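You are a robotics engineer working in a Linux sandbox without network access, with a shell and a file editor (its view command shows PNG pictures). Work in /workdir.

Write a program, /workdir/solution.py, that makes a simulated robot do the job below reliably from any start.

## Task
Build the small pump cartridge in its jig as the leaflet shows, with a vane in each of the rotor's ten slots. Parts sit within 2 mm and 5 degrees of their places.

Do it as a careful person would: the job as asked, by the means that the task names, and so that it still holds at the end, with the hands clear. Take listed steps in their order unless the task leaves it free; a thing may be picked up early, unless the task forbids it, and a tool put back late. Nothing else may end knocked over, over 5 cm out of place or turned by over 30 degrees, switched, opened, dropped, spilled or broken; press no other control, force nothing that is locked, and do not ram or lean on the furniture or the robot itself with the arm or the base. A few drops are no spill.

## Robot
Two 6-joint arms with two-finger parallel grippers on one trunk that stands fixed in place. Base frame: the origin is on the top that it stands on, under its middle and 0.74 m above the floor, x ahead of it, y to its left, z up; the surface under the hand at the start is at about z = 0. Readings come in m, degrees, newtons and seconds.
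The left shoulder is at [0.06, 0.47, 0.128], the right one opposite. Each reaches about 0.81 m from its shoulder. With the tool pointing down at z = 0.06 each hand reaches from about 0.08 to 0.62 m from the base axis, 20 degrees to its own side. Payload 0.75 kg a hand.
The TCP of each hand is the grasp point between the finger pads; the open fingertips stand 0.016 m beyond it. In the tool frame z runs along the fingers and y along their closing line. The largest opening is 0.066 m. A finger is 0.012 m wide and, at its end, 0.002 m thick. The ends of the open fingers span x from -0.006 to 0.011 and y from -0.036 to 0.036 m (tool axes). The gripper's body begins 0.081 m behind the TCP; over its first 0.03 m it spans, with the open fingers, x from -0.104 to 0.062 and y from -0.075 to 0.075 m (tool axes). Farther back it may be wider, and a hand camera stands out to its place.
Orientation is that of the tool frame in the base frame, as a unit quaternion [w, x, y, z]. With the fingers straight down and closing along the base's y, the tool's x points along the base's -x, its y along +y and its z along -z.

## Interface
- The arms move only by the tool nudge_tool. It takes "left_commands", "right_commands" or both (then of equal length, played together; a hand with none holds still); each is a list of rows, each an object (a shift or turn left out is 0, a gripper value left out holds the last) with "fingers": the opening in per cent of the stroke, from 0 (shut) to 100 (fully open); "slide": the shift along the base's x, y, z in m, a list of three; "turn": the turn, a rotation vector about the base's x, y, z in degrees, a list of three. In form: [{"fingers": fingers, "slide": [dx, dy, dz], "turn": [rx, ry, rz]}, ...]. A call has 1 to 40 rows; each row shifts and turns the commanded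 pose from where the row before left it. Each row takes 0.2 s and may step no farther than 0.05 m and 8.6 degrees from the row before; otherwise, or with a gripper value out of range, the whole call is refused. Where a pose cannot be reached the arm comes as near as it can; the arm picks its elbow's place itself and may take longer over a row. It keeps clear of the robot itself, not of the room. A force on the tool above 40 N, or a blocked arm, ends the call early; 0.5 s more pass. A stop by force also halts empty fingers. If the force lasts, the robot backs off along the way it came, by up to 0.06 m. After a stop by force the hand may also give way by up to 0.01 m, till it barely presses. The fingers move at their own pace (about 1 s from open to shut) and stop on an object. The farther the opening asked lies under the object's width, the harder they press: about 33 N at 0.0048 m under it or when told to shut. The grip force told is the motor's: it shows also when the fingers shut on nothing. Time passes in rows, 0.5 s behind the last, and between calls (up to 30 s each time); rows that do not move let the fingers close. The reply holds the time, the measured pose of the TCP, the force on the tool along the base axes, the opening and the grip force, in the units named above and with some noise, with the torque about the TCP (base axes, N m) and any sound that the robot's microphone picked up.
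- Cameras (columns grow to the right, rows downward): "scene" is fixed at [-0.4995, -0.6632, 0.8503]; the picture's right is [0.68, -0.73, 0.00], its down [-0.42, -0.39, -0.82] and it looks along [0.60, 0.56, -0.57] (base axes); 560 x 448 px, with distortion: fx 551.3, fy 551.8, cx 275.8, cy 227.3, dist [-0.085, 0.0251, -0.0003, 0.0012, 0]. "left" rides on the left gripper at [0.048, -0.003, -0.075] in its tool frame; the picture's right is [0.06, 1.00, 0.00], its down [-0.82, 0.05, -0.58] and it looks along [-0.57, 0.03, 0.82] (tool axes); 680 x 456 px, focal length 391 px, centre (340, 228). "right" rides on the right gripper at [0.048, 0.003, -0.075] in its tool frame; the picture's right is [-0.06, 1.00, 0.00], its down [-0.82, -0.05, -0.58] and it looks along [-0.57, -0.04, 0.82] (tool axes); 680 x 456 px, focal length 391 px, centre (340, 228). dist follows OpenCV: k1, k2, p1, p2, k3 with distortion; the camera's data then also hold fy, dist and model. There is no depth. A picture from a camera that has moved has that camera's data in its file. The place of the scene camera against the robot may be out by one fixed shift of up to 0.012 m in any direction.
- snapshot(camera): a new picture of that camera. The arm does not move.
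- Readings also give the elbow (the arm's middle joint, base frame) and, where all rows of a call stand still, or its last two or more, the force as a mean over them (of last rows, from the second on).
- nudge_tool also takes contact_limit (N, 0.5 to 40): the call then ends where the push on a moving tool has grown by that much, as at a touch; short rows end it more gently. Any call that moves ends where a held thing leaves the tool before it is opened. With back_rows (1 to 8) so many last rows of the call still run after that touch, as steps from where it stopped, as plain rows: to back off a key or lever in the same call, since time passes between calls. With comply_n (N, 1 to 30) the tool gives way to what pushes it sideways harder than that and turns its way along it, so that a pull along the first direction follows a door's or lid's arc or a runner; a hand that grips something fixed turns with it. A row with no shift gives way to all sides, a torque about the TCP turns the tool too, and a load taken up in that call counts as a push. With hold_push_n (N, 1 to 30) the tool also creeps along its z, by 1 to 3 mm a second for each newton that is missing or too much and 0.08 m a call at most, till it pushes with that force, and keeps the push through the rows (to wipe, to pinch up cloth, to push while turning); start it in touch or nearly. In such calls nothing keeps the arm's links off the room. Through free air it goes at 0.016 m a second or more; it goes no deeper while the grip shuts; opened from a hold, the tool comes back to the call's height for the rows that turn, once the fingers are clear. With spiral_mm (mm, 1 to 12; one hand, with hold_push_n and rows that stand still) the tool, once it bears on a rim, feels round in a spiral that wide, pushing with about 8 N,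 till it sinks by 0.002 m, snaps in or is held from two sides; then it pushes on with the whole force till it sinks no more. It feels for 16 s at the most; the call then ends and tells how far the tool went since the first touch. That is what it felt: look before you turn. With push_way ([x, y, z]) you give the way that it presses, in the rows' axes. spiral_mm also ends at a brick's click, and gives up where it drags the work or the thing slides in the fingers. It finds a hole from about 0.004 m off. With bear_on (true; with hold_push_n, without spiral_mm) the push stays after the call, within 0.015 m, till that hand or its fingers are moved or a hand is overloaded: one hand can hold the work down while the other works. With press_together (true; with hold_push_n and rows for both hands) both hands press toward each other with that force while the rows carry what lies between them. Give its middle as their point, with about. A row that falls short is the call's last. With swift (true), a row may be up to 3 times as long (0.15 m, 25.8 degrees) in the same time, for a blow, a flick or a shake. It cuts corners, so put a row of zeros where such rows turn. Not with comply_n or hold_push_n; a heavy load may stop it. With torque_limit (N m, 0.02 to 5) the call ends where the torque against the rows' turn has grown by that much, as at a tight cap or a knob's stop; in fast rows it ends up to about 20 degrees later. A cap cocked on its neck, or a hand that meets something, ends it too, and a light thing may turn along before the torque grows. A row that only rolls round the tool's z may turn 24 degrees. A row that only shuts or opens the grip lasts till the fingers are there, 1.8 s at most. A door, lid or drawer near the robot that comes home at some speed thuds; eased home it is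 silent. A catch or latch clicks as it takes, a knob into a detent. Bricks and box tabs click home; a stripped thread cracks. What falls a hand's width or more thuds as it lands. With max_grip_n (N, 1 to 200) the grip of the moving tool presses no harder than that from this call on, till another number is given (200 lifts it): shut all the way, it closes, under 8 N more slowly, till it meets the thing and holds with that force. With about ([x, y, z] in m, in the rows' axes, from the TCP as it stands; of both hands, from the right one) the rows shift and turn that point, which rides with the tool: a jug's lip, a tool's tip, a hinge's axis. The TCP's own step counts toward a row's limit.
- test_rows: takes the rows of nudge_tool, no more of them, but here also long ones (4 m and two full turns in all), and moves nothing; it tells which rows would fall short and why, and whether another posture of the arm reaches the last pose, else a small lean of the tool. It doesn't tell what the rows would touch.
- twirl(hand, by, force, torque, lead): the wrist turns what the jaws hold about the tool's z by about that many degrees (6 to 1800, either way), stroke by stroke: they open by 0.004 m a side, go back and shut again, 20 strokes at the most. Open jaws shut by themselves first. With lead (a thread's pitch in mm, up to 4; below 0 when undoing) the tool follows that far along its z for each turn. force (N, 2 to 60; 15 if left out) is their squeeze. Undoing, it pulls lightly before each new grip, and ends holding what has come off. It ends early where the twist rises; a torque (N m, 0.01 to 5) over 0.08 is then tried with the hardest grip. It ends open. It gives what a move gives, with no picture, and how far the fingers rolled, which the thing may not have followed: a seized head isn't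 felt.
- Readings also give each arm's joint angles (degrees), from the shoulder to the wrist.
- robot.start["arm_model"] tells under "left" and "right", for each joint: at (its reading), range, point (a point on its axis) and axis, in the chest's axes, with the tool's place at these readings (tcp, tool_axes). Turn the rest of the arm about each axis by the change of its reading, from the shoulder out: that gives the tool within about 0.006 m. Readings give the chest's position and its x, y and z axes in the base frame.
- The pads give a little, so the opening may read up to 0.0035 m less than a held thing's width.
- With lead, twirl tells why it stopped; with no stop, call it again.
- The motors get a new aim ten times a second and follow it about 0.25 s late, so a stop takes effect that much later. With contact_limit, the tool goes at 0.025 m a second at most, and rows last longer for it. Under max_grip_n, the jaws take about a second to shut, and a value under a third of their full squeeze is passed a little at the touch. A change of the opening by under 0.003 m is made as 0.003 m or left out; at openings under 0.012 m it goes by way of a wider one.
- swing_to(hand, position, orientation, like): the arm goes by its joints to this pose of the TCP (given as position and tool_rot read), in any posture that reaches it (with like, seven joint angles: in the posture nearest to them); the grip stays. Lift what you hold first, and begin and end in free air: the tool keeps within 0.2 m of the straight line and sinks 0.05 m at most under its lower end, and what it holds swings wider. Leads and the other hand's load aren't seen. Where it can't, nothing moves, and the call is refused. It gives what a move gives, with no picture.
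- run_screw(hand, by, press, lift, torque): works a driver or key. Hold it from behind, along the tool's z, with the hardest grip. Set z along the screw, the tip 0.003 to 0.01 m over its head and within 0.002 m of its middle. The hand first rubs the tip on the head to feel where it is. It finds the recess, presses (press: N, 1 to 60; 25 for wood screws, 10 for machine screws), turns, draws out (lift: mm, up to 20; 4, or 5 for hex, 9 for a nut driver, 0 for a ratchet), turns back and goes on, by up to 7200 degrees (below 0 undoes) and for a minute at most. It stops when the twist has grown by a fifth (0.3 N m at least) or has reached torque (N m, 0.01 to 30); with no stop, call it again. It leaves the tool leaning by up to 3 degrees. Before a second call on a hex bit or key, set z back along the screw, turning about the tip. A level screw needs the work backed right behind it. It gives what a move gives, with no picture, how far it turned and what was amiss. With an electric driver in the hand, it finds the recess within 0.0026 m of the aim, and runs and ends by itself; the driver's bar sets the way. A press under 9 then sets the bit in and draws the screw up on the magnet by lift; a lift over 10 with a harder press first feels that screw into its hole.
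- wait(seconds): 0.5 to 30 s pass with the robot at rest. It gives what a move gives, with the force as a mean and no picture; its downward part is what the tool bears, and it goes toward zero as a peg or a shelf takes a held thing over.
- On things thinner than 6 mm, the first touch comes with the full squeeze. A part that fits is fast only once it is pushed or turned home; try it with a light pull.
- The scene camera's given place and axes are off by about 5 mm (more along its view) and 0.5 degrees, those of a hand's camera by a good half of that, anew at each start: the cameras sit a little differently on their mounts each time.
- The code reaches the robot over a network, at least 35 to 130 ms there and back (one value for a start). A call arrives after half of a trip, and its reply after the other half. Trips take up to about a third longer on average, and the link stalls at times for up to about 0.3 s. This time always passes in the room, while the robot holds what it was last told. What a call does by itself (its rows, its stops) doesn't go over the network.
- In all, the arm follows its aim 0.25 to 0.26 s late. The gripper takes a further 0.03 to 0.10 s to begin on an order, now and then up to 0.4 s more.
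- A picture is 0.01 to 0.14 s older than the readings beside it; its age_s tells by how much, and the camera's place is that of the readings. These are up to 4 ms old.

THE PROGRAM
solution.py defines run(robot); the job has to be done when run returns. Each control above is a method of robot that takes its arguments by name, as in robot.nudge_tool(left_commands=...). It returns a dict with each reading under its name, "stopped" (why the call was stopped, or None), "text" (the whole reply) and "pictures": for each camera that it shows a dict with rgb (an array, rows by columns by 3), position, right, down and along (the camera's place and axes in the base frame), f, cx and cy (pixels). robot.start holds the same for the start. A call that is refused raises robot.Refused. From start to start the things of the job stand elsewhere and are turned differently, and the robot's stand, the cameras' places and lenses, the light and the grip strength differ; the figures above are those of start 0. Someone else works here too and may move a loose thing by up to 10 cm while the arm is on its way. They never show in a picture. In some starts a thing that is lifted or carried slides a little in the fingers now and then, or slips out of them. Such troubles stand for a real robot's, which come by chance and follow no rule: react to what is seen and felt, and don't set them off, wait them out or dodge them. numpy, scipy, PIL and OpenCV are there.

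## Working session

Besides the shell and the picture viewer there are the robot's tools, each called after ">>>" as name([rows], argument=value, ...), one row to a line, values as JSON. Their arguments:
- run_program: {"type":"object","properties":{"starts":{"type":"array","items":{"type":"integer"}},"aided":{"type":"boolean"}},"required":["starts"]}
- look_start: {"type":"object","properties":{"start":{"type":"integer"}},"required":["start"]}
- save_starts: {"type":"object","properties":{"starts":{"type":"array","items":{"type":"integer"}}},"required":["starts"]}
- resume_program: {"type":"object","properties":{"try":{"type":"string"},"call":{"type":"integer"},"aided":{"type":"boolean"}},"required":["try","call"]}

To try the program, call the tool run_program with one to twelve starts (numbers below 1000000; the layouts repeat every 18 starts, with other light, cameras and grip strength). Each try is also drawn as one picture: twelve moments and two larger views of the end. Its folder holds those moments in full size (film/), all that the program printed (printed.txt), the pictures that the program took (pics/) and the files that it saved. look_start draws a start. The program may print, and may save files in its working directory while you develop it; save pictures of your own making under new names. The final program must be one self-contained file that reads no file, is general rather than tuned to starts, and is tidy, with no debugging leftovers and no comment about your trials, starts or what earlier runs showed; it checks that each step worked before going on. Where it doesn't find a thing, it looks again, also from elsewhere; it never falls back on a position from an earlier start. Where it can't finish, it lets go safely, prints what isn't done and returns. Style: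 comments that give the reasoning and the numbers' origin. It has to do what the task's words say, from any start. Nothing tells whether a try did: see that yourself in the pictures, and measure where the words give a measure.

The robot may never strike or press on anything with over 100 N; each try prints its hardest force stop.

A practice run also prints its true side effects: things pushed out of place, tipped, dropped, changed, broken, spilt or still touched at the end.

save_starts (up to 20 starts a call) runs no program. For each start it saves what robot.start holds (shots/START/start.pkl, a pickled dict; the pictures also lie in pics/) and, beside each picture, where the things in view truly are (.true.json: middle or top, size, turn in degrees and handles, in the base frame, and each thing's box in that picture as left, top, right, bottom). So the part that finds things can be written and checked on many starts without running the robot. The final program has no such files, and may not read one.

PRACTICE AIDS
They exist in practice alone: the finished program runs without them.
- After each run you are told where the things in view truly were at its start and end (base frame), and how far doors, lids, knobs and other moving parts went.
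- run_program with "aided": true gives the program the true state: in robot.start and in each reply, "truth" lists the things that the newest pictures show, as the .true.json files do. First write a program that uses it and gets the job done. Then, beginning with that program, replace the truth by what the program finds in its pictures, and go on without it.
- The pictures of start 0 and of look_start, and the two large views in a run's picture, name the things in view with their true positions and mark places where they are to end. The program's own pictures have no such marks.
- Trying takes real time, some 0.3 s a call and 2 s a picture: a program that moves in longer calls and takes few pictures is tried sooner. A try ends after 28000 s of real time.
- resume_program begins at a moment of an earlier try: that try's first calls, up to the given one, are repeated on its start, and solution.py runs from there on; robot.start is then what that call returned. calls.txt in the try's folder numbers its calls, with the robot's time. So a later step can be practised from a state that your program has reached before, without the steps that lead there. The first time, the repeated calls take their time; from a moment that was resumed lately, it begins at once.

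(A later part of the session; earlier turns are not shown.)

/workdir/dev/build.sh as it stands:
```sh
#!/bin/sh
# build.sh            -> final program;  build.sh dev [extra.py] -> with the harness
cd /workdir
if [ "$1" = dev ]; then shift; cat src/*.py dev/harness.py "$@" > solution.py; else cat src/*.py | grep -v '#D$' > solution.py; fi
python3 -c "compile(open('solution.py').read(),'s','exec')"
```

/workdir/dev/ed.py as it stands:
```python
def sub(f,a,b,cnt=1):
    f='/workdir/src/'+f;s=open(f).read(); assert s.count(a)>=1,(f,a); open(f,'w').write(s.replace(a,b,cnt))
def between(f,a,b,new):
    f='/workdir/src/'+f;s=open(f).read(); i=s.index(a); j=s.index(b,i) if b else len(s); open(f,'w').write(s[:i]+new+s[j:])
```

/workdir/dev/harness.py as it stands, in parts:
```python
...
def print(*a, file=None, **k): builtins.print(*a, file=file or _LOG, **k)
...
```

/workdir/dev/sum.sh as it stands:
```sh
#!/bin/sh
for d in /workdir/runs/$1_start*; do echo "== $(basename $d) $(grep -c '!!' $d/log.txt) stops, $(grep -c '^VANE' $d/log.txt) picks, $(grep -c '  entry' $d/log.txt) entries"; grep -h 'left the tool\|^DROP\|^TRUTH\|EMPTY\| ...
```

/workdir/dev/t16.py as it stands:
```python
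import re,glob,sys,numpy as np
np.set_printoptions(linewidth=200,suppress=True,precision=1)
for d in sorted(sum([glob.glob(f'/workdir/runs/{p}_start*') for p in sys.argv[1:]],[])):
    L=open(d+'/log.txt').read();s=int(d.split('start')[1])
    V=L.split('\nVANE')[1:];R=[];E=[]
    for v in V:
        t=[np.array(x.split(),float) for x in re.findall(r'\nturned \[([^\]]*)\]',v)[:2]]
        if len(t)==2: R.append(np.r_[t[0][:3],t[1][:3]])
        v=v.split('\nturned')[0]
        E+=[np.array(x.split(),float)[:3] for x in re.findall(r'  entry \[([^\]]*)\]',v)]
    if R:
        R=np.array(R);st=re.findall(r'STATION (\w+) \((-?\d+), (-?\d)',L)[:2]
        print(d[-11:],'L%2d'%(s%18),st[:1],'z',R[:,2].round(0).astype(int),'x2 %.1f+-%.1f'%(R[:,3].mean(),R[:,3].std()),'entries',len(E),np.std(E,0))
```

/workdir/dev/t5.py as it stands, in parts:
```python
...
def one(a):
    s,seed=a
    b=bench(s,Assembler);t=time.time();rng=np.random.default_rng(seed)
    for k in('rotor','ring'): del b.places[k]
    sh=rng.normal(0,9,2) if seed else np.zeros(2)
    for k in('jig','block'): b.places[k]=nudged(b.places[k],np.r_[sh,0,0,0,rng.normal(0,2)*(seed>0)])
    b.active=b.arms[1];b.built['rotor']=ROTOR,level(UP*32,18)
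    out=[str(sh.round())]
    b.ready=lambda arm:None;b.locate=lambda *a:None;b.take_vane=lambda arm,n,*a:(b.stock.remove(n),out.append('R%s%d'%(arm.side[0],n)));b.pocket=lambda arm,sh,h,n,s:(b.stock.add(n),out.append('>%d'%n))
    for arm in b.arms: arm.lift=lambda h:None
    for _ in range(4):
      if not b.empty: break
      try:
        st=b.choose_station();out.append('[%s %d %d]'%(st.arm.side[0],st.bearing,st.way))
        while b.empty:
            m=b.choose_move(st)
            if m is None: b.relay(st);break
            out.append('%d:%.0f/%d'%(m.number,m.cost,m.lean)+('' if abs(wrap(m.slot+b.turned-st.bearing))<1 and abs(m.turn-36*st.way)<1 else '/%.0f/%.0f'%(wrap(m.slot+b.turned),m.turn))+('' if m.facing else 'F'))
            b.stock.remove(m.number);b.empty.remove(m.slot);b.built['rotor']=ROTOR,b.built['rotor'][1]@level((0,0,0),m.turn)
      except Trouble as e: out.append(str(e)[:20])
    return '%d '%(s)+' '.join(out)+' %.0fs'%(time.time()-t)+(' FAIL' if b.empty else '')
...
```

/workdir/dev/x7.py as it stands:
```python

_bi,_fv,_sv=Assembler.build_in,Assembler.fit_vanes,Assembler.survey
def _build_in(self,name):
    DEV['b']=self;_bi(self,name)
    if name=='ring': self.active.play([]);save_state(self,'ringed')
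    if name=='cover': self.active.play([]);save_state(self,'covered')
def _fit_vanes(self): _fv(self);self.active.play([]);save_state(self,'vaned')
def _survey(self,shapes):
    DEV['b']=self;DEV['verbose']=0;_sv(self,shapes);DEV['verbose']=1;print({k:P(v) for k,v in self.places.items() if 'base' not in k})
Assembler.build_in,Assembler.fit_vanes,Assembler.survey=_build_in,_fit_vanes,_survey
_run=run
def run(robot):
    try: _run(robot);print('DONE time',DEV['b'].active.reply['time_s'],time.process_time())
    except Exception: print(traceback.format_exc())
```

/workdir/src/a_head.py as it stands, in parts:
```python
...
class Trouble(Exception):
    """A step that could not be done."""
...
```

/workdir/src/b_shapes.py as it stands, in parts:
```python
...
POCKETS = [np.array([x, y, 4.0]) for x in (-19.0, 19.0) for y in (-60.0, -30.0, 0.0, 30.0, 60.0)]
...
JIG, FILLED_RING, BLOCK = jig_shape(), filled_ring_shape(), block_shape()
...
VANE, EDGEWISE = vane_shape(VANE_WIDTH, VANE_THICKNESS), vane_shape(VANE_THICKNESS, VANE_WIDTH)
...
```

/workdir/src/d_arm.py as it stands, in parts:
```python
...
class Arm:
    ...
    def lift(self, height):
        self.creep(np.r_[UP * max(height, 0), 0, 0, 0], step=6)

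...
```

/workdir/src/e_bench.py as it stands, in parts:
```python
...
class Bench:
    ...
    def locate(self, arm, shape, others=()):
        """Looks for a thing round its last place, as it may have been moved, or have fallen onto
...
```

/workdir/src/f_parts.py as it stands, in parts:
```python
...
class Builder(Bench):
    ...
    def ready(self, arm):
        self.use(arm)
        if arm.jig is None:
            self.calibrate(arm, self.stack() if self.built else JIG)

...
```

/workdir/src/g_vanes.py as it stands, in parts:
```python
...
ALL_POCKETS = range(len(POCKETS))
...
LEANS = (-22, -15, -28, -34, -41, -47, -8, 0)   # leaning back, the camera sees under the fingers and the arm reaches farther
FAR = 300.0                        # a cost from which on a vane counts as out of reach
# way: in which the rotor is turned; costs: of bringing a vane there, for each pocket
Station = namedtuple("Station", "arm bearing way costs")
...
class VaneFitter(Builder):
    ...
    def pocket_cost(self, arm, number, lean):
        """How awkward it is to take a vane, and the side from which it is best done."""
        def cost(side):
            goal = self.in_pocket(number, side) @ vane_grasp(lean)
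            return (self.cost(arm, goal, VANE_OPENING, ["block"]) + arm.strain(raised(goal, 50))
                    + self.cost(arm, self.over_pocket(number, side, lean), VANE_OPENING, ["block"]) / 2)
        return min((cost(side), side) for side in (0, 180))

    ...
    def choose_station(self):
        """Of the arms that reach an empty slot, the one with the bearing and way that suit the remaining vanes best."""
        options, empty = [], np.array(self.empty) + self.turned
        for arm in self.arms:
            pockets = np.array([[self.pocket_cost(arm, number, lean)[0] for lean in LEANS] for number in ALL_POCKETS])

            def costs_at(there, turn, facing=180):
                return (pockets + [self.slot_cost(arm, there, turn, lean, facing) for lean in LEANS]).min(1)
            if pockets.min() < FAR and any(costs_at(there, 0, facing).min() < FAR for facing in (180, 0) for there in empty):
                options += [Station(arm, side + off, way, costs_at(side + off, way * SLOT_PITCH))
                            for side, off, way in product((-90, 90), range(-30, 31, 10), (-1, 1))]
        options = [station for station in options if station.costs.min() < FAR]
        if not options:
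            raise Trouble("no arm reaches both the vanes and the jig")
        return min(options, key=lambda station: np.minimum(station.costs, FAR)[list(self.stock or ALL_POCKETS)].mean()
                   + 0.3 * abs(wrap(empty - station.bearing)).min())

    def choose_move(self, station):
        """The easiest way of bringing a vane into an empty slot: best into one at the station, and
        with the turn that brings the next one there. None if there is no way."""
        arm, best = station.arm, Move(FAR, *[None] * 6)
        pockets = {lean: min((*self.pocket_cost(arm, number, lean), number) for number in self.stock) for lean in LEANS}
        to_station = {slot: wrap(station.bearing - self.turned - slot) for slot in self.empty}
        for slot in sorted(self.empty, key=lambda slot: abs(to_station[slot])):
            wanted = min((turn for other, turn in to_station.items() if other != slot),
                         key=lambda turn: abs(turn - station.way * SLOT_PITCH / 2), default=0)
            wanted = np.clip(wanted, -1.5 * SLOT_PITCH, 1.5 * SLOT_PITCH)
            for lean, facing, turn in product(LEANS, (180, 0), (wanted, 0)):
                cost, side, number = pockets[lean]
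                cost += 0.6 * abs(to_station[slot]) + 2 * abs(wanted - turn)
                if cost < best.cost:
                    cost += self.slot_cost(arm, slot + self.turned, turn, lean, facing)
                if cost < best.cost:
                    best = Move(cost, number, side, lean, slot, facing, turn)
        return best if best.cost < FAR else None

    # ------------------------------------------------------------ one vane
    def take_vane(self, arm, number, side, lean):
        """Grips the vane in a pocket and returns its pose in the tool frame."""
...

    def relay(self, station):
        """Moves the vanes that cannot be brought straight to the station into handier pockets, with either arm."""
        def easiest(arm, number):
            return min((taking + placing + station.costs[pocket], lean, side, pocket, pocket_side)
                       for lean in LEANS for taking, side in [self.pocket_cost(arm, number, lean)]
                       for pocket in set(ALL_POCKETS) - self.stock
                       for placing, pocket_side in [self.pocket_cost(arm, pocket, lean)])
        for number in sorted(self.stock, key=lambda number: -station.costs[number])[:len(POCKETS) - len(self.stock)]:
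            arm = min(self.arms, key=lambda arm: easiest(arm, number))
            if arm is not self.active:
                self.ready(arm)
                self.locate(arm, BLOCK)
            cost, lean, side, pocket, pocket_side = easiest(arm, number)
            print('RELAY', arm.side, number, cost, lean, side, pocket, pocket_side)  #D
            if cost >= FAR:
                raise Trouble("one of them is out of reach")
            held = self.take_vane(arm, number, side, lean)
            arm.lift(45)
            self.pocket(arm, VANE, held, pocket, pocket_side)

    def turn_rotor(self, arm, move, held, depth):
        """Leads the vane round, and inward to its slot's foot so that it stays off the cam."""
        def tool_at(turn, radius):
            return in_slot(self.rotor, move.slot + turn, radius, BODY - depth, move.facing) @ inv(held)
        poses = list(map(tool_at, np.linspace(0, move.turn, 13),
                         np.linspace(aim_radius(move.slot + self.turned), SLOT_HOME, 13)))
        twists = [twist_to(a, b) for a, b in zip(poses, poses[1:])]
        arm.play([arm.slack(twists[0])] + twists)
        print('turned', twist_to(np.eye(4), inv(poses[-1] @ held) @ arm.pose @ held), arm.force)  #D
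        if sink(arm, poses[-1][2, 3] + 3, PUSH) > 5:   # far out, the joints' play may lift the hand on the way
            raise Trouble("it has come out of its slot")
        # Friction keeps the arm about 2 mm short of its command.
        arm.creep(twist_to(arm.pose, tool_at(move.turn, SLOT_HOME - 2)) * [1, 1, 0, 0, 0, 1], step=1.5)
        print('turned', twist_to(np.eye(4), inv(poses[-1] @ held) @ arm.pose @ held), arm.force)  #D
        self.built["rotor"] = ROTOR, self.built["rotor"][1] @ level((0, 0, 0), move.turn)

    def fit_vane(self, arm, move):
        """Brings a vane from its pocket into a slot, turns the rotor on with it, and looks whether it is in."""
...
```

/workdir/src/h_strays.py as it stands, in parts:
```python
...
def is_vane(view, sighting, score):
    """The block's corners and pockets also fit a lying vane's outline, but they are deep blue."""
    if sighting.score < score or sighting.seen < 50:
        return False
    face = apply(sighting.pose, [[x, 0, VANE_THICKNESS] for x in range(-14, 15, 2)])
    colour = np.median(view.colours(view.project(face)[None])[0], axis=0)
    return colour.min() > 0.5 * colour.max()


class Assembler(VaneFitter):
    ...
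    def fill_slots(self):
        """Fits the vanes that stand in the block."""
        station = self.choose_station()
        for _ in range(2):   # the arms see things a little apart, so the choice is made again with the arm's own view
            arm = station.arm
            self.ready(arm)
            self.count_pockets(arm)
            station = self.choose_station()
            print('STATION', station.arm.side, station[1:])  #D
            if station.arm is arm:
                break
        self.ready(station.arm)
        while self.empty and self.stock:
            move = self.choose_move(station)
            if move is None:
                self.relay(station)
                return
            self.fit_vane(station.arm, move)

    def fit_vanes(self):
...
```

```bash
cd /workdir/dev && cat > e.py <<'EOF'
from ed import *
sub('h_strays.py','colour.min() > 0.5 * colour.max()','colour.min() > 0.62 * colour.max()   # steel has over 0.8, the block under 0.5')
between('g_vanes.py','    def relay(self','    def turn_rotor','''    def relay(self, station):
        """Moves vanes into handier pockets, with either arm, where that is easier than bringing
        them straight to the station. Returns whether it moved any."""
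        def easiest(arm, number):
            return min((taking + placing + station.costs[pocket], lean, side, pocket, pocket_side)
                       for lean in LEANS for taking, side in [self.pocket_cost(arm, number, lean)]
                       for pocket in set(ALL_POCKETS) - self.stock
                       for placing, pocket_side in [self.pocket_cost(arm, pocket, lean)])
        before = set(self.stock)
        for number in sorted(self.stock, key=lambda number: -station.costs[number])[:len(POCKETS) - len(self.stock)]:
            arm = min(self.arms, key=lambda arm: easiest(arm, number))
            if easiest(arm, number)[0] >= min(FAR, station.costs[number]):
                continue
            if arm is not self.active:
                self.ready(arm)
                self.locate(arm, BLOCK)
            _, lean, side, pocket, pocket_side = easiest(arm, number)
            print('RELAY', arm.side, number, _, lean, side, pocket, pocket_side)  #D
            held = self.take_vane(arm, number, side, lean)
            arm.lift(45)
            self.pocket(arm, VANE, held, pocket, pocket_side)
        return self.stock != before

''')
sub('g_vanes.py','''FAR = 300.0                        # a cost from which on a vane counts as out of reach
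''','''AWKWARD, FAR = 80.0, 300.0         # costs from which on a vane is hard to reach, and out of reach
''')
sub('g_vanes.py','''        return min(options, key=lambda station: np.minimum(station.costs, FAR)[list(self.stock or ALL_POCKETS)].mean()
''','''        stock = list(self.stock or ALL_POCKETS)
        return min(options, key=lambda station: np.minimum(station.costs[stock], 2 * AWKWARD).mean()
''')
sub('g_vanes.py','''with the turn that brings the next one there. None if there is no way."""''','''with the turn that brings the next one there."""''')
sub('g_vanes.py','''        return best if best.cost < FAR else None
''','''        if best.number is None:
            raise Trouble("one of them is out of reach")
        return best
''')
sub('h_strays.py','''            move = self.choose_move(station)
            if move is None:
                self.relay(station)
                return
            self.fit_vane(station.arm, move)
''','''            if station.costs[list(self.stock)].min() > AWKWARD and self.relay(station):
                return
            self.fit_vane(station.arm, self.choose_move(station))
''')
s=open('t5.py').read().replace('''            m=b.choose_move(st)
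            if m is None: b.relay(st);break
''','''            if st.costs[list(b.stock)].min()>AWKWARD and b.relay(st): break
            m=b.choose_move(st)
''');open('t5.py','w').write(s)
EOF
python3 e.py; python3 t5.py "[0,1]" | grep -v RELAY
```

```text
0 [0. 0.] [r -90 -1] 6:23/-8 5:23/-8 0:25/-8 7:27/-8 9:29/-15 8:30/-15 4:30/-22 3:30/-15 2:30/-15 1:28/-22/-90/0 8s
0 [3. 7.] [r -90 -1] 5:23/-8 6:24/-8 0:26/-8 7:28/-8 9:29/-22 8:29/-22 4:30/-22 3:30/-22 2:30/-22 1:28/-22/-90/0 8s
1 [0. 0.] [r -90 1] 6:28/-22 5:29/-22 7:30/-22 8:34/-22 1:34/-34 0:34/-34 2:35/-34 9:41/-22 3:43/-34 4:56/-28/-90/0 7s
1 [3. 7.] [r -90 1] 6:28/-22 5:29/-22 7:30/-22 8:33/-22 1:34/-34 0:34/-34 2:35/-34 3:42/-34 9:42/-22 4:64/-28/-90/0 7s
2 [0. 0.] [l -90 -1] 8:22/-22 9:22/-22 7:22/-22 4:24/-15 3:24/-15 2:24/-8 6:33/-22 1:38/-15 Rr0 >7 Rr5 >2 [l -90 -1] 7:22/-22 2:25/-8/-90/0 19s
2 [3. 7.] [l -90 -1] 7:22/-22 8:22/-22 9:22/-22 3:24/-15 2:24/-15 6:25/-22 4:26/0 1:30/-15 5:70/-28 Rr0 >7 [l -90 -1] 7:22/-22/-90/0 16s
3 [0. 0.] [l 90 1] 5:29/-22 6:29/-22 7:30/-22 8:30/-22 9:31/-22 0:35/-34 1:36/-34 2:36/-34 3:37/-34 4:39/-34/90/0 7s
3 [3. 7.] [l 90 1] 5:29/-22 6:29/-22 7:30/-22 8:30/-22 9:31/-22 0:35/-34 1:36/-34 2:36/-34 3:36/-28 4:38/-28/90/0 7s
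4 [0. 0.] [r -90 -1] 7:23/-15 6:24/-22 5:24/-22 8:24/-8 0:24/-22 1:24/-15 9:25/0 2:25/-8 3:26/0 4:30/-22/-90/0 7s
4 [3. 7.] [r -90 -1] 7:23/-15 5:24/-22 8:24/-8 6:24/-15 0:25/-15 9:25/0 1:25/-15 2:25/-8 3:26/0 4:30/-22/-90/0 7s
5 [0. 0.] [r -110 1] 5:45/-34/-90/16 1:38/-34 2:38/-34 0:38/-34 6:38/-34 3:38/-34 7:44/-34 4:47/-34 8:61/-28 Rr9 >5 [r -110 1] 5:34/-28/-110/0 16s
5 [3. 7.] [r -120 1] 5:50/-34/-90/6 1:46/-34 0:46/-34 2:46/-34 6:48/-34 3:48/-34 7:56/-34 4:66/-34 8:79/-28 Rr9 >5 [r -110 1] 5:60/-34/-120/0 16s
6 [0. 0.] [r -90 1] 9:28/-22 4:28/-22 8:28/-22 3:28/-22 7:29/-22 2:29/-22 6:29/-22 1:29/-22 5:30/-22 0:32/-28/-90/0 7s
6 [3. 7.] [r -90 1] 9:28/-22 4:28/-22 8:28/-22 3:28/-22 7:29/-22 2:29/-22 1:29/-22 6:29/-22 5:30/-22 0:32/-28/-90/0 7s
7 [0. 0.] [r -100 1] 7:44/-47/-90/26 2:38/-47 6:38/-47 8:39/-41 1:39/-47 3:39/-41 5:39/-47 0:39/-47 4:49/-41 9:78/-41/-100/0 9s
7 [3. 7.] [l -90 -1] 8:29/-22 4:30/-22 7:32/-22 3:34/-28 9:37/0 6:42/-28 2:43/-34 1:54/-34 0:69/-34 5:75/-28/-90/0 8s
8 [0. 0.] [r -90 1] 9:28/-22 4:28/-22 8:28/-22 3:29/-22 7:29/-22 2:29/-22 6:29/-22 1:29/-22 5:30/-22 0:29/-22/-90/0 7s
8 [3. 7.] [r -90 1] 9:28/-22 4:28/-22 8:29/-22 3:29/-22 7:29/-22 2:29/-22 6:29/-22 1:29/-22 5:30/-22 0:29/-22/-90/0 7s
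9 [0. 0.] [r -110 1] 5:43/-34/-90/16 2:38/-34 1:38/-34 6:38/-34 0:38/-34 3:38/-34 7:41/-34 4:43/-34 8:58/-28 Rr9 >5 [r -110 1] 5:34/-28/-110/0 17s
9 [3. 7.] [r -120 1] 5:48/-34/-90/6 1:46/-34 2:46/-34 0:46/-34 6:47/-34 3:47/-34 7:52/-34 4:58/-34 8:73/-28 Rr9 >5 [r -110 1] 5:58/-34/-120/0 17s
10 [0. 0.] [r -90 1] 9:30/-22 4:30/-22 8:30/-22 3:31/-22 7:31/-22 2:31/-22 6:31/-22 5:32/-22 1:32/-22 0:32/-22/-90/0 7s
10 [3. 7.] [r -90 1] 9:30/-22 4:30/-22 8:30/-22 3:31/-22 7:31/-22 2:31/-22 6:31/-22 1:32/-22 5:32/-22 0:32/-22/-90/0 7s
11 [0. 0.] [l -90 -1] 9:25/-8 7:26/0 8:26/0 3:28/-22 4:28/0 2:30/-15 6:44/-8 1:48/0 Rr5 >7 Rr0 >8 [l -90 -1] 7:26/0 8:27/-8/-90/0 17s
11 [3. 7.] [l -90 -1] 9:25/-8 8:26/-8 7:26/0 4:27/0 3:28/-22 2:30/-15 6:38/-8 1:42/-8 Rr5 >7 Rr0 >8 [l -90 -1] 8:26/-8 7:27/0/-90/0 16s
12 [0. 0.] [r -100 1] 4:44/-47/-90/26 8:38/-47 3:38/-47 9:38/-47 7:38/-47 2:38/-47 6:39/-47 1:39/-47 5:39/-47 0:31/-28/-100/0 10s
12 [3. 7.] [r -110 1] 4:47/-41/-90/16 9:38/-41 3:38/-41 8:38/-41 2:39/-41 7:39/-41 1:39/-41 6:39/-41 0:40/-41 5:39/-34/-110/0 10s
13 [0. 0.] [r -90 -1] 7:23/-8 9:23/-8 6:23/-8 8:23/-8 5:23/-8 4:23/-8 3:23/-8 2:23/-8 1:24/-8 0:24/-15/-90/0 7s
13 [3. 7.] [r -90 -1] 9:23/-15 8:23/-15 7:23/-15 6:23/-15 5:24/-8 2:24/-15 4:24/-8 3:24/-8 1:24/-15 0:24/-15/-90/0 8s
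14 [0. 0.] [r -90 1] 9:29/-22 4:29/-22 8:30/-22 7:30/-22 3:30/-22 6:30/-22 2:30/-22 1:30/-22 5:30/-22 0:32/-34/-90/0 8s
14 [3. 7.] [r -90 1] 9:29/-28 4:30/-28 8:30/-28 3:30/-28 7:30/-28 2:30/-28 6:30/-28 1:31/-28 0:31/-28 5:31/-28/-90/0 8s
15 [0. 0.] [r -90 1] 9:21/-22 8:21/-22 7:21/-22 1:21/-22 2:22/-22 0:22/-22 3:22/-22 4:22/-22 6:23/-22 5:28/-22/-90/0 8s
15 [3. 7.] [r -90 1] 7:21/-22 8:21/-22 9:21/-22 0:22/-22 1:22/-22 2:22/-22 3:22/-22 4:22/-22 6:24/-22 5:28/-22/-90/0 8s
16 [0. 0.] [r -90 1] 6:35/-22 5:36/-22 7:36/-28 8:37/-34 0:37/-28 1:37/-34 2:38/-41 3:40/-41 4:47/-41 9:64/-28/-90/0 7s
16 [3. 7.] [r -90 1] 6:35/-22 5:35/-22 7:35/-28 8:36/-28 0:36/-28 1:37/-34 3:38/-41 2:38/-41 4:44/-41 9:66/-28/-90/0 8s
17 [0. 0.] [r -90 -1] 6:23/-8 5:23/-8 7:23/-8 0:24/-8 8:27/-8 1:28/-8 9:29/-15 4:30/-15 3:30/-15 2:28/-22/-90/0 9s
17 [3. 7.] [r -90 -1] 6:24/-8 5:24/-8 7:24/-8 0:25/-8 8:27/-8 9:29/-22 4:30/-15 3:30/-15 2:30/-15 1:28/-22/-90/0 8s
```

```bash
cd /workdir && sh dev/build.sh dev dev/x7.py
```

```text
(no output)
```

>>> run_program(starts=[83,110,119,95,99,102,115,91,103,100])

```text
start 83: the program ran to its end; ended at 1156 s after 697 calls; force stops 0; side effects: none; picture: runs/032_start83/film.png
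truly, at the start (base frame, m): slotted rotor middle [0.195, 0.345, 0.017], turned -82.0 degrees; small cam ring middle [0.302, 0.509, 0.017], turned 72.0 degrees; inlet cover middle [0.417, 0.143, 0.014], turned 173.0 degrees; small vane middle [0.219, 0.046, 0.021], turned -3.0 degrees; small vane middle [0.218, 0.016, 0.021], turned -3.0 degrees; small vane middle [0.216, -0.014, 0.021], turned -3.0 degrees; small vane middle [0.214, -0.044, 0.021], turned -3.0 degrees; small vane middle [0.213, -0.073, 0.021], turned -3.0 degrees; small vane middle [0.257, 0.044, 0.021], turned -3.0 degrees; small vane middle [0.256, 0.014, 0.021], turned -3.0 degrees; small vane middle [0.254, -0.016, 0.021], turned -3.0 degrees; small vane middle [0.252, -0.046, 0.021], turned -3.0 degrees; small vane middle [0.251, -0.076, 0.021], turned -3.0 degrees; vane block middle [0.235, -0.015, 0.008], turned -93.0 degrees; outlet plate middle [0.27, 0.15, 0.041], turned -90.0 degrees; leaflet middle [0.586, 0.065, 0.133], turned -89.0 degrees
truly, at the end (base frame, m): small cam ring middle [0.27, 0.15, 0.049], turned -90.0 degrees; inlet cover middle [0.27, 0.15, 0.08], turned -90.0 degrees; outlet plate middle [0.27, 0.15, 0.041], turned -90.0 degrees; box of nitrile gloves middle [0.62, -0.38, 0.033], turned -98.0 degrees; vane block middle [0.234, -0.008, 0.008], turned -91.0 degrees

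start 110: the program ran to its end; ended at 1994 s after 1103 calls; force stops 2, the hardest at 40 N; side effects: none; picture: runs/032_start110/film.png
truly, at the start (base frame, m): slotted rotor middle [0.063, 0.178, 0.017], turned 92.0 degrees; small cam ring middle [0.438, 0.478, 0.017], turned 107.0 degrees; inlet cover middle [0.279, 0.34, 0.014], turned -89.0 degrees; small vane middle [0.29, 0.046, 0.021], turned -1.0 degrees; small vane middle [0.289, 0.016, 0.021], turned -1.0 degrees; small vane middle [0.289, -0.014, 0.021], turned -1.0 degrees; small vane middle [0.288, -0.044, 0.021], turned -1.0 degrees; small vane middle [0.287, -0.074, 0.021], turned -1.0 degrees; small vane middle [0.328, 0.045, 0.021], turned -1.0 degrees; small vane middle [0.327, 0.015, 0.021], turned -1.0 degrees; small vane middle [0.327, -0.015, 0.021], turned -1.0 degrees; small vane middle [0.326, -0.045, 0.021], turned -1.0 degrees; small vane middle [0.325, -0.075, 0.021], turned -1.0 degrees; vane block middle [0.308, -0.015, 0.008], turned -91.0 degrees; outlet plate middle [0.27, 0.15, 0.041], turned -90.0 degrees; leaflet middle [0.525, 0.127, 0.133], turned -105.0 degrees
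truly, at the end (base frame, m): slotted rotor middle [0.27, 0.15, 0.049], turned 128.0 degrees; small cam ring middle [0.27, 0.15, 0.049], turned 90.0 degrees; inlet cover middle [0.279, 0.34, 0.014], turned -89.0 degrees; small vane middle [0.323, -0.066, 0.021], turned 1.0 degrees; small vane middle [0.271, 0.121, 0.049], turned 95.0 degrees; outlet plate middle [0.27, 0.15, 0.041], turned -90.0 degrees; leaflet middle [0.525, 0.127, 0.133], turned -105.0 degrees; box of nitrile gloves middle [0.62, -0.38, 0.033], turned -98.0 degrees

start 119: the program ran to its end; ended at 1127 s after 648 calls; force stops 0; side effects: none; picture: runs/032_start119/film.png
truly, at the start (base frame, m): slotted rotor middle [0.195, 0.345, 0.017], turned -82.0 degrees; small cam ring middle [0.302, 0.509, 0.017], turned 72.0 degrees; inlet cover middle [0.417, 0.143, 0.014], turned 173.0 degrees; small vane middle [0.219, 0.046, 0.021], turned -3.0 degrees; small vane middle [0.218, 0.016, 0.021], turned -3.0 degrees; small vane middle [0.216, -0.014, 0.021], turned -3.0 degrees; small vane middle [0.214, -0.044, 0.021], turned -3.0 degrees; small vane middle [0.213, -0.074, 0.021], turned -3.0 degrees; small vane middle [0.257, 0.044, 0.021], turned -3.0 degrees; small vane middle [0.254, -0.016, 0.021], turned -3.0 degrees; small vane middle [0.252, -0.046, 0.021], turned -3.0 degrees; small vane middle [0.251, -0.076, 0.021], turned -3.0 degrees; vane block middle [0.235, -0.015, 0.008], turned -93.0 degrees; outlet plate middle [0.27, 0.15, 0.041], turned -90.0 degrees; leaflet middle [0.586, 0.065, 0.133], turned -89.0 degrees; penetrating oil can middle [0.62, 0.71, 0.081], turned -80.0 degrees
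truly, at the end (base frame, m): small cam ring middle [0.27, 0.15, 0.049], turned 90.0 degrees; inlet cover middle [0.27, 0.15, 0.08], turned -91.0 degrees; outlet plate middle [0.27, 0.15, 0.041], turned -90.0 degrees; box of nitrile gloves middle [0.62, -0.38, 0.033], turned -98.0 degrees; vane block middle [0.234, -0.011, 0.008], turned -91.0 degrees

start 95: the program ran to its end; ended at 193 s after 109 calls; force stops 0; side effects: none; picture: runs/032_start95/film.png
truly, at the start (base frame, m): slotted rotor middle [0.04, 0.198, 0.017], turned -147.0 degrees; small cam ring middle [0.302, 0.461, 0.017], turned -63.0 degrees; inlet cover middle [0.293, 0.291, 0.014], turned 155.0 degrees; small vane middle [0.205, -0.033, 0.021], turned 23.0 degrees; small vane middle [0.216, -0.06, 0.021], turned 23.0 degrees; small vane middle [0.228, -0.088, 0.021], turned 23.0 degrees; small vane middle [0.24, -0.116, 0.021], turned 23.0 degrees; small vane middle [0.251, -0.143, 0.021], turned 23.0 degrees; small vane middle [0.24, -0.018, 0.021], turned 23.0 degrees; small vane middle [0.251, -0.045, 0.021], turned 23.0 degrees; small vane middle [0.263, -0.073, 0.021], turned 23.0 degrees; small vane middle [0.275, -0.101, 0.021], turned 23.0 degrees; small vane middle [0.286, -0.128, 0.021], turned 23.0 degrees; outlet plate middle [0.27, 0.15, 0.041], turned -90.0 degrees; vane block middle [0.245, -0.08, 0.008], turned -67.0 degrees; leaflet middle [0.535, 0.079, 0.133], turned -71.0 degrees
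truly, at the end (base frame, m): slotted rotor middle [-0.042, 0.162, 0.017], turned -149.0 degrees; small cam ring middle [0.302, 0.461, 0.017], turned -63.0 degrees; inlet cover middle [0.293, 0.291, 0.014], turned 155.0 degrees; small vane middle [0.205, -0.033, 0.021], turned 23.0 degrees; small vane middle [0.216, -0.06, 0.021], turned 23.0 degrees; small vane middle [0.228, -0.088, 0.021], turned 23.0 degrees; small vane middle [0.24, -0.116, 0.021], turned 23.0 degrees; small vane middle [0.251, -0.143, 0.021], turned 23.0 degrees; small vane middle [0.24, -0.018, 0.021], turned 23.0 degrees; small vane middle [0.251, -0.045, 0.021], turned 23.0 degrees; small vane middle [0.263, -0.073, 0.021], turned 23.0 degrees; small vane middle [0.275, -0.101, 0.021], turned 23.0 degrees; small vane middle [0.286, -0.128, 0.021], turned 23.0 degrees; outlet plate middle [0.27, 0.15, 0.041], turned -90.0 degrees; vane block middle [0.245, -0.08, 0.008], turned -67.0 degrees; box of nitrile gloves middle [0.62, -0.38, 0.033], turned -98.0 degrees

start 99: the program ran to its end; ended at 1125 s after 693 calls; force stops 0; side effects: none; picture: runs/032_start99/film.png
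truly, at the start (base frame, m): slotted rotor middle [0.401, 0.178, 0.017], turned 77.0 degrees; small cam ring middle [0.341, 0.398, 0.017], turned -104.0 degrees; inlet cover middle [0.102, 0.22, 0.014], turned -139.0 degrees; small vane middle [0.217, -0.042, 0.021], turned 21.0 degrees; small vane middle [0.228, -0.07, 0.021], turned 21.0 degrees; small vane middle [0.239, -0.098, 0.021], turned 21.0 degrees; small vane middle [0.25, -0.126, 0.021], turned 21.0 degrees; small vane middle [0.261, -0.154, 0.021], turned 21.0 degrees; small vane middle [0.252, -0.028, 0.021], turned 21.0 degrees; small vane middle [0.263, -0.056, 0.021], turned 21.0 degrees; small vane middle [0.274, -0.084, 0.021], turned 21.0 degrees; small vane middle [0.285, -0.112, 0.021], turned 21.0 degrees; small vane middle [0.296, -0.14, 0.021], turned 21.0 degrees; outlet plate middle [0.27, 0.15, 0.041], turned -90.0 degrees; vane block middle [0.257, -0.091, 0.008], turned -69.0 degrees; leaflet middle [0.599, 0.046, 0.133], turned -88.0 degrees
truly, at the end (base frame, m): small cam ring middle [0.27, 0.15, 0.049], turned -90.0 degrees; inlet cover middle [0.27, 0.15, 0.08], turned -90.0 degrees; outlet plate middle [0.27, 0.15, 0.041], turned -90.0 degrees; vane block middle [0.253, -0.073, 0.008], turned -68.0 degrees; box of nitrile gloves middle [0.62, -0.38, 0.033], turned -98.0 degrees

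start 102: the program ran to its end; ended at 1321 s after 758 calls; force stops 0; side effects: none; picture: runs/032_start102/film.png
truly, at the start (base frame, m): slotted rotor middle [0.263, 0.272, 0.017], turned 156.0 degrees; small cam ring middle [0.093, 0.148, 0.017], turned 167.0 degrees; inlet cover middle [0.387, 0.082, 0.014], turned -99.0 degrees; small vane middle [0.257, -0.024, 0.021], turned -31.0 degrees; small vane middle [0.241, -0.05, 0.021], turned -31.0 degrees; small vane middle [0.226, -0.076, 0.021], turned -31.0 degrees; small vane middle [0.21, -0.101, 0.021], turned -31.0 degrees; small vane middle [0.194, -0.127, 0.021], turned -31.0 degrees; small vane middle [0.289, -0.044, 0.021], turned -31.0 degrees; small vane middle [0.274, -0.07, 0.021], turned -31.0 degrees; small vane middle [0.258, -0.095, 0.021], turned -31.0 degrees; small vane middle [0.242, -0.121, 0.021], turned -31.0 degrees; small vane middle [0.227, -0.147, 0.021], turned -31.0 degrees; vane block middle [0.242, -0.086, 0.008], turned -121.0 degrees; outlet plate middle [0.27, 0.15, 0.041], turned -90.0 degrees; leaflet middle [0.584, 0.142, 0.133], turned -84.0 degrees
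truly, at the end (base frame, m): small cam ring middle [0.27, 0.15, 0.049], turned 90.0 degrees; inlet cover middle [0.27, 0.15, 0.08], turned -90.0 degrees; outlet plate middle [0.27, 0.15, 0.041], turned -90.0 degrees; vane block middle [0.242, -0.085, 0.008], turned -122.0 degrees; box of nitrile gloves middle [0.62, -0.38, 0.033], turned -98.0 degrees; leaflet middle [0.584, 0.142, 0.133], turned -84.0 degrees

start 115: the program ran to its end; ended at 1017 s after 646 calls; force stops 0; side effects: none; picture: runs/032_start115/film.png
truly, at the start (base frame, m): slotted rotor middle [0.146, 0.233, 0.017], turned 161.0 degrees; small cam ring middle [0.365, 0.338, 0.017], turned 65.0 degrees; inlet cover middle [0.388, 0.067, 0.014], turned 162.0 degrees; small vane middle [0.147, 0.102, 0.021], turned -25.0 degrees; small vane middle [0.135, 0.075, 0.021], turned -25.0 degrees; small vane middle [0.122, 0.047, 0.021], turned -25.0 degrees; small vane middle [0.11, 0.02, 0.021], turned -25.0 degrees; small vane middle [0.097, -0.007, 0.021], turned -25.0 degrees; small vane middle [0.182, 0.086, 0.021], turned -25.0 degrees; small vane middle [0.17, 0.059, 0.021], turned -25.0 degrees; small vane middle [0.157, 0.032, 0.021], turned -25.0 degrees; small vane middle [0.144, 0.004, 0.021], turned -25.0 degrees; small vane middle [0.132, -0.023, 0.021], turned -25.0 degrees; box of nitrile gloves middle [0.62, -0.38, 0.033], turned -98.0 degrees; outlet plate middle [0.27, 0.15, 0.041], turned -90.0 degrees; leaflet middle [0.56, 0.144, 0.133], turned -90.0 degrees
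truly, at the end (base frame, m): small cam ring middle [0.27, 0.15, 0.049], turned 90.0 degrees; inlet cover middle [0.27, 0.15, 0.08], turned 90.0 degrees; outlet plate middle [0.27, 0.15, 0.041], turned -90.0 degrees; leaflet middle [0.56, 0.144, 0.133], turned -90.0 degrees; box of nitrile gloves middle [0.62, -0.38, 0.033], turned -98.0 degrees; vane block middle [0.142, 0.044, 0.008], turned -116.0 degrees

start 91: the program ran to its end; ended at 932 s after 519 calls; force stops 0; side effects: none; picture: runs/032_start91/film.png
truly, at the start (base frame, m): slotted rotor middle [0.461, 0.345, 0.017], turned -161.0 degrees; small cam ring middle [0.206, 0.384, 0.017], turned 45.0 degrees; inlet cover middle [0.397, 0.178, 0.014], turned 62.0 degrees; small vane middle [0.114, 0.05, 0.021], turned -4.0 degrees; small vane middle [0.112, 0.02, 0.021], turned -4.0 degrees; small vane middle [0.11, -0.01, 0.021], turned -4.0 degrees; small vane middle [0.108, -0.04, 0.021], turned -4.0 degrees; small vane middle [0.105, -0.07, 0.021], turned -4.0 degrees; small vane middle [0.152, 0.047, 0.021], turned -4.0 degrees; small vane middle [0.15, 0.017, 0.021], turned -4.0 degrees; small vane middle [0.148, -0.013, 0.021], turned -4.0 degrees; small vane middle [0.146, -0.043, 0.021], turned -4.0 degrees; small vane middle [0.143, -0.073, 0.021], turned -4.0 degrees; outlet plate middle [0.27, 0.05, 0.041], turned -90.0 degrees; leaflet middle [0.605, -0.026, 0.133], turned -91.0 degrees; vane block middle [0.129, -0.011, 0.008], turned -94.0 degrees
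truly, at the end (base frame, m): small cam ring middle [0.27, 0.05, 0.049], turned 89.0 degrees; inlet cover middle [0.27, 0.05, 0.08], turned -91.0 degrees; outlet plate middle [0.27, 0.05, 0.041], turned -91.0 degrees; box of nitrile gloves middle [0.62, -0.48, 0.033], turned -98.0 degrees; lid middle [0.62, 0.61, 0.153], turned -80.0 degrees

start 103: the program ran to its end; ended at 928 s after 562 calls; force stops 0; side effects: none; picture: runs/032_start103/film.png
truly, at the start (base frame, m): slotted rotor middle [0.091, 0.081, 0.017], turned -116.0 degrees; small cam ring middle [0.251, 0.24, 0.017], turned 156.0 degrees; inlet cover middle [0.457, 0.316, 0.014], turned -124.0 degrees; small vane middle [0.242, -0.114, 0.021], turned -1.0 degrees; small vane middle [0.242, -0.144, 0.021], turned -1.0 degrees; small vane middle [0.241, -0.174, 0.021], turned -1.0 degrees; small vane middle [0.241, -0.204, 0.021], turned -1.0 degrees; small vane middle [0.24, -0.234, 0.021], turned -1.0 degrees; small vane middle [0.28, -0.115, 0.021], turned -1.0 degrees; small vane middle [0.28, -0.145, 0.021], turned -1.0 degrees; small vane middle [0.278, -0.235, 0.021], turned -1.0 degrees; outlet plate middle [0.27, 0.05, 0.041], turned -90.0 degrees; leaflet middle [0.496, -0.128, 0.133], turned -97.0 degrees; vane block middle [0.26, -0.174, 0.008], turned -91.0 degrees; box of nitrile gloves middle [0.62, -0.48, 0.033], turned -98.0 degrees
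truly, at the end (base frame, m): small cam ring middle [0.27, 0.05, 0.049], turned 90.0 degrees; inlet cover middle [0.27, 0.05, 0.08], turned 90.0 degrees; vane block middle [0.261, -0.176, 0.008], turned -91.0 degrees; leaflet middle [0.496, -0.128, 0.133], turned -97.0 degrees; outlet plate middle [0.27, 0.05, 0.041], turned -90.0 degrees; box of nitrile gloves middle [0.62, -0.48, 0.033], turned -98.0 degrees; lid middle [0.62, 0.61, 0.153], turned -80.0 degrees

start 100: the program ran to its end; ended at 1184 s after 692 calls; force stops 4, the hardest at 40 N; side effects: none; picture: runs/032_start100/film.png
truly, at the start (base frame, m): slotted rotor middle [0.317, -0.075, 0.017], turned -81.0 degrees; small cam ring middle [0.065, 0.143, 0.017], turned -80.0 degrees; inlet cover middle [0.348, 0.116, 0.014], turned 25.0 degrees; small vane middle [0.11, -0.166, 0.021], turned -20.0 degrees; small vane middle [0.1, -0.194, 0.021], turned -20.0 degrees; small vane middle [0.09, -0.222, 0.021], turned -20.0 degrees; small vane middle [0.08, -0.251, 0.021], turned -20.0 degrees; small vane middle [0.07, -0.279, 0.021], turned -20.0 degrees; small vane middle [0.146, -0.179, 0.021], turned -20.0 degrees; small vane middle [0.136, -0.207, 0.021], turned -20.0 degrees; small vane middle [0.126, -0.235, 0.021], turned -20.0 degrees; small vane middle [0.116, -0.263, 0.021], turned -20.0 degrees; small vane middle [0.106, -0.292, 0.021], turned -20.0 degrees; lid middle [0.57, 0.51, 0.153], turned -80.0 degrees; penetrating oil can middle [0.57, 0.51, 0.081], turned -80.0 degrees; leaflet middle [0.515, -0.228, 0.133], turned -85.0 degrees
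truly, at the end (base frame, m): small cam ring middle [0.22, -0.05, 0.049], turned -90.0 degrees; inlet cover middle [0.22, -0.05, 0.08], turned -89.0 degrees; vane block middle [0.111, -0.227, 0.008], turned -109.0 degrees; lid middle [0.57, 0.51, 0.153], turned -80.0 degrees; leaflet middle [0.515, -0.228, 0.133], turned -85.0 degrees; penetrating oil can middle [0.57, 0.51, 0.081], turned -80.0 degrees; outlet plate middle [0.22, -0.05, 0.041], turned -89.0 degrees; box of nitrile gloves middle [0.57, -0.58, 0.033], turned -98.0 degrees
```

```bash
cd /workdir; sh dev/sum.sh 032 | grep -v 'STATION\|EMPTY 10\|EMPTY 0\|is built'; grep -c RELAY runs/032*/log.txt | tr '\n' ' '; python3 dev/t16.py 032
```

```text
== 032_start100 4 stops, 10 picks, 15 entries
 4 The ring: it is no longer where it was.
 1 The ring: the left arm does not get there.
 7 The cover: it is no longer where it was.
 1 SQUARE -0.6
 1 DONE time 1182.1 116.504876727
== 032_start102 0 stops, 18 picks, 14 entries
 1 The vanes: the block is no longer where it was.
 1 EMPTY 9
 1 The vanes: the block is no longer where it was.
 1 EMPTY 8
 1 The vanes: the block is no longer where it was.
 1 EMPTY 7
 1 The vanes: its pocket is empty.
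 1 EMPTY 6
 1 The vanes: the block is no longer where it was.
 1 EMPTY 5
 1 The vanes: the block is no longer where it was.
 1 EMPTY 4
 1 The vanes: the block is no longer where it was.
 1 EMPTY 3
 1 The vanes: the block is no longer where it was.
 1 EMPTY 2
 1 SQUARE -0.6
 1 DONE time 1318.7 112.770938585
== 032_start103 0 stops, 10 picks, 14 entries
 1 SQUARE -0.2
 1 DONE time 926.0 32.865378662
== 032_start110 2 stops, 9 picks, 31 entries
 1 The rotor: it is no longer where it was.
 1 EMPTY 2
 1 EMPTY 1
 1 RESCUE right (274.8 22.4 15.2 y0.3 t0.0) inf 9 -90 6.624811956520538
 1 CLEAR right (240.0 -150.0 0.0 y-90.0 t0.0) 8.730037012472534 1.4596767438175042
 1 RESCUE right (242.7 -142.2 0.6 y90.4 t0.0) 6.471819890947393 9 -90 10.474889158951546
 1 The vanes: stopped in row 1 (right hand): the force on the tool passed its limit at 40 N (the readings are from after the stop); the commanded pose is
 1 RESCUE right (244.2 -141.7 0.6 y89.5 t0.0) 3.715779896644223 5 -90 13.901840727902542
 1 The vanes: stopped in row 1 (right hand): the force on the tool passed its limit at 40 N (the readings are from after the stop); the commanded pose is
 1 RESCUE right (245.1 -141.1 0.6 y92.0 t0.0) 3.639881381139112 5 -90 13.927961114184443
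 1 EMPTY 1
 1 The vanes: one of them is out of reach.
 1 EMPTY 1
 1 The vanes: one of them is out of reach.
 1 EMPTY 1
 1 The vanes: one of them is out of reach.
 1 EMPTY 1
 1 The vanes: one of them is out of reach.
 1 EMPTY 1
 1 The vanes: one of them is out of reach.
 1 EMPTY 1
 1 The vanes: one of them is out of reach.
 1 EMPTY 1
 1 The vanes: one of them is out of reach.
 1 EMPTY 1
 1 The vanes: one of them is out of reach.
 1 EMPTY 1
 1 The vanes: one of them is out of reach.
 1 EMPTY 1
 1 The vanes: one of them is out of reach.
 1 Not done: the vanes, the cover, setting the plate square, as 1 of the slots could not be filled.
 1 DONE time 1994.5 144.0137394
== 032_start115 1 stops, 11 picks, 15 entries
 1  !! t137.3 left stopped in row 5 (left hand): the held thing left the tool; the commanded pose is now the measured one {} (342.7 291.5 157.6)
 1 The ring: it slipped out of the fingers.
 1 The vanes: its pocket is empty.
 1 EMPTY 8
 1 EMPTY 1
 1 SQUARE 0.7
 1 DONE time 1015.3 57.597144187
== 032_start119 0 stops, 10 picks, 19 entries
 1 EMPTY 2
 1 SQUARE 0.7
 1 DONE time 1125.2 47.468956264
== 032_start83 1 stops, 10 picks, 18 entries
 1  !! t179.2 left stopped in row 6 (left hand): the held thing left the tool; the commanded pose is now the measured one {} (278.9 484.3 65.2)
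 1 The ring: it slipped out of the fingers.
 1 EMPTY 2
 1 SQUARE 0.4
 1 DONE time 1154.1 49.860412842
== 032_start91 0 stops, 10 picks, 14 entries
 1 SQUARE 0.7
 1 DONE time 930.1 30.216401854
== 032_start95 0 stops, 0 picks, 0 entries
 1 The rotor: it is no longer where it was.
 7 The rotor: no arm reaches both it and the jig.
 1 Not done: the rotor, the cam ring, the vanes, the cover, setting the plate square, as the rotor could not be built in.
 1 DONE time 190.9 26.87169103
== 032_start99 3 stops, 10 picks, 20 entries
 1 EMPTY 1
 1 SQUARE 0.1
 1 DONE time 1123.2 51.098782998
runs/032_start100/log.txt:0 runs/032_start102/log.txt:0 runs/032_start103/log.txt:0 runs/032_start110/log.txt:2 runs/032_start115/log.txt:1 runs/032_start119/log.txt:2 runs/032_start83/log.txt:2 runs/032_start91/log.txt:0 runs/032_start95/log.txt:0 runs/032_start99/log.txt:1 32_start100 L10 [('right', '-90', '1')] z [-2 -2 -3 -3 -4 -3 -4 -3 -3 -4] x2 0.2+-0.3 entries 12 [0.3 0.3 0.8]
32_start102 L12 [('right', '-100', '1')] z [ 1 -2 -1 -1 -3 -1 -2 -1 -2 -4] x2 1.0+-0.7 entries 11 [0.3 0.4 1.3]
32_start103 L13 [('right', '-90', '1')] z [ 0  1 -1 -1 -2 -1 -1  0  0 -2] x2 -0.6+-0.6 entries 11 [0.5 0.5 0.7]
32_start110 L 2 [('left', '90', '-1')] z [-1  1 -1 -1 -1 -2 -3 -1 -1] x2 0.1+-0.6 entries 9 [0.4 0.4 1.1]
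32_start115 L 7 [('right', '-100', '1')] z [-1 -3 -5 -3 -3 -1 -4 -3 -2 -2] x2 0.6+-1.0 entries 10 [0.4 0.5 1.5]
32_start119 L11 [('left', '90', '1')] z [ 1 -1 -2 -1  0  0  1 -1  1 -3] x2 1.9+-0.9 entries 13 [0.6 0.4 1. ]
032_start83 L11 [('left', '90', '-1')] z [ 1  1  0  0  0 -2  0  0  0 -1] x2 -1.4+-0.6 entries 10 [0.5 0.8 1. ]
032_start91 L 1 [('right', '-90', '1')] z [ 1  0  0  0  0  1  1  0  0 -2] x2 0.3+-0.7 entries 11 [0.3 0.4 1.2]
032_start99 L 9 [('right', '-110', '1')] z [ 0  1 -1  5 -3  0  8  0  9 -1] x2 0.7+-1.0 entries 14 [0.5 0.7 1.6]
```

```bash
cd /workdir && grep -n 'PLAN\|^The\|find ring\|find cover\|!!\|askew' runs/032_start100/log.txt | cut -c1-150 | head -70
```

```text
10:PLAN rotor 4.281218269229155 right 378.0 lean 0.0
41: v30 find ring (49.1 138.2 -0.4 y8.2 t0.4) sc 0.62 n310
43: v30 find cover (32.9 125.3 -2.5 y-81.6 t0.1) sc 0.24 n324
44:PLAN ring 39.41342037981221 left 0 lean 48.0
45: v31 find ring (50.8 136.1 2.4 y9.3 t0.9) sc 0.45 n270
46:The ring: it is no longer where it was.
47: v32 find ring (49.6 137.5 1.0 y8.7 t0.3) sc 0.56 n307
49: v32 find cover (28.0 132.4 2.4 y-81.4 t0.6) sc 0.22 n315
50:PLAN ring 36.62417743270408 left 0 lean 48.0
51: v33 find ring (50.6 135.7 2.2 y9.3 t0.3) sc 0.51 n268
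52:The ring: it is no longer where it was.
53: v34 find ring (49.2 137.3 1.0 y8.7 t0.1) sc 0.57 n308
55: v34 find cover (27.9 132.5 2.4 y-81.7 t0.7) sc 0.24 n315
56:PLAN ring 36.63285530753853 left 0 lean 48.0
57: v35 find ring (50.5 135.8 2.1 y9.3 t0.4) sc 0.48 n264
58:The ring: it is no longer where it was.
59: v36 find ring (49.6 137.5 0.9 y9.0 t0.3) sc 0.57 n308
61: v36 find cover (27.7 132.8 1.7 y-81.3 t0.6) sc 0.22 n315
62:PLAN ring 36.72344654248899 left 0 lean 48.0
63: v37 find ring (50.6 135.6 2.1 y9.6 t0.5) sc 0.47 n264
64:The ring: it is no longer where it was.
65: v38 find ring (49.4 137.7 0.7 y8.3 t0.2) sc 0.56 n308
67: v38 find cover (28.3 133.0 2.4 y-81.5 t0.6) sc 0.23 n315
68:PLAN ring 36.577909335076264 left 0 lean 48.0
69: v39 find ring (49.8 134.9 2.1 y9.5 t0.3) sc 0.57 n268
86: !! t310.3 left stopped in row 6 (left hand): the force on the tool passed its limit at 40 N (the readings are from after the stop); the commanded 
87: !! t314.6 left stopped in row 5 (left hand): the force on the tool passed its limit at 40 N (the readings are from after the stop); the commanded 
88: !! t317.9 left stopped in row 4 (left hand): the force on the tool passed its limit at 40 N (the readings are from after the stop); the commanded 
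89: !! t321.8 left stopped in row 5 (left hand): the force on the tool passed its limit at 40 N (the readings are from after the stop); the commanded 
103:The ring: the left arm does not get there.
104: v42 find ring (202.3 -55.3 -2.4 y-70.5 t0.7) sc 0.23 n310
105: v42 find ring (242.7 -44.1 44.6 y-58.1 t32.5) sc 0.37 n297
106: v42 find ring (238.5 -46.6 38.5 y35.3 t30.1) sc 0.26 n293
107: v42 find ring (234.1 -50.2 36.7 y36.5 t30.7) sc 0.24 n274
108: v42 find ring (240.2 -44.9 43.5 y44.8 t32.4) sc 0.33 n295
109: v42 find ring (234.4 -52.3 38.4 y33.4 t38.6) sc 0.27 n285
110: v42 find ring (223.7 -42.2 48.7 y24.0 t51.1) sc 0.60 n307
111: v42 find ring (250.4 -37.6 44.4 y-56.0 t24.0) sc 0.29 n300
112: v42 find ring (231.1 -37.0 49.1 y-62.3 t27.7) sc 0.23 n281
113: v42 find ring (230.9 -27.0 57.6 y-42.1 t22.3) sc 0.24 n307
114: v42 find ring (248.5 -45.5 44.7 y47.7 t36.9) sc 0.28 n284
115: v42 find ring (256.9 -30.9 62.4 y3.4 t42.5) sc 0.19 n307
116: v42 find ring (225.4 -33.4 58.3 y-21.2 t42.0) sc 0.27 n308
117: v42 find ring (251.6 -21.3 64.0 y53.9 t28.8) sc 0.22 n308
118: v42 find ring (229.2 -25.1 62.8 y89.9 t27.3) sc 0.23 n308
119: v42 find ring (265.4 -16.3 72.4 y57.5 t40.9) sc 0.17 n306
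120: v42 find ring (235.9 -28.8 54.5 y-87.9 t17.1) sc 0.22 n298
121: v42 find ring (238.6 -11.7 69.5 y17.5 t41.2) sc 0.22 n309
122: v42 find ring (213.4 -44.5 30.4 y-21.8 t47.6) sc 0.25 n280
123: v42 find ring (246.5 -28.9 61.1 y51.5 t39.3) sc 0.19 n305
124: v42 find ring (249.4 -17.5 64.2 y48.4 t18.0) sc 0.21 n308
125:askew (223.7 -42.2 48.7 y24.0 t51.1) 0.6009094270075027 307
126:PLAN ring 68.21023979688641 left 360 lean 25.0
127: v43 find ring (224.6 -43.5 51.1 y23.6 t51.8) sc 0.68 n208
155: v47 find ring (202.4 -55.7 30.9 y-0.4 t0.9) sc 0.74 n295
156: v47 find ring (208.4 -51.1 40.1 y-1.5 t4.7) sc 0.34 n303
157: v47 find ring (210.8 -54.1 46.7 y-5.0 t4.4) sc 0.16 n302
158: v47 find ring (207.5 -53.0 50.1 y5.2 t2.0) sc 0.18 n303
159: v47 find ring (207.5 -52.8 59.3 y-10.3 t1.9) sc 0.11 n307
160: v47 find ring (207.4 -50.6 64.7 y-6.7 t0.3) sc 0.11 n302
161: v47 find ring (206.6 -54.4 73.0 y6.5 t1.4) sc 0.10 n304
494: v87 find cover (332.9 108.3 0.5 y-66.5 t0.2) sc 0.72 n273
496: v87 find ring (329.9 115.5 2.6 y23.6 t0.1) sc 0.21 n236
497:PLAN cover 26.189754628046046 left 180 lean 25.0
498: v88 find cover (333.8 107.2 0.0 y-66.3 t0.7) sc 0.52 n241
499:The cover: it is no longer where it was.
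500: v89 find cover (333.1 107.8 0.0 y-66.5 t0.4) sc 0.66 n312
502: v89 find ring (331.2 109.4 1.6 y-6.7 t0.3) sc 0.19 n308
503:PLAN cover 24.517607616739248 left 180 lean 25.0
504: v90 find cover (334.5 107.2 -1.0 y-66.3 t0.8) sc 0.54 n239
```

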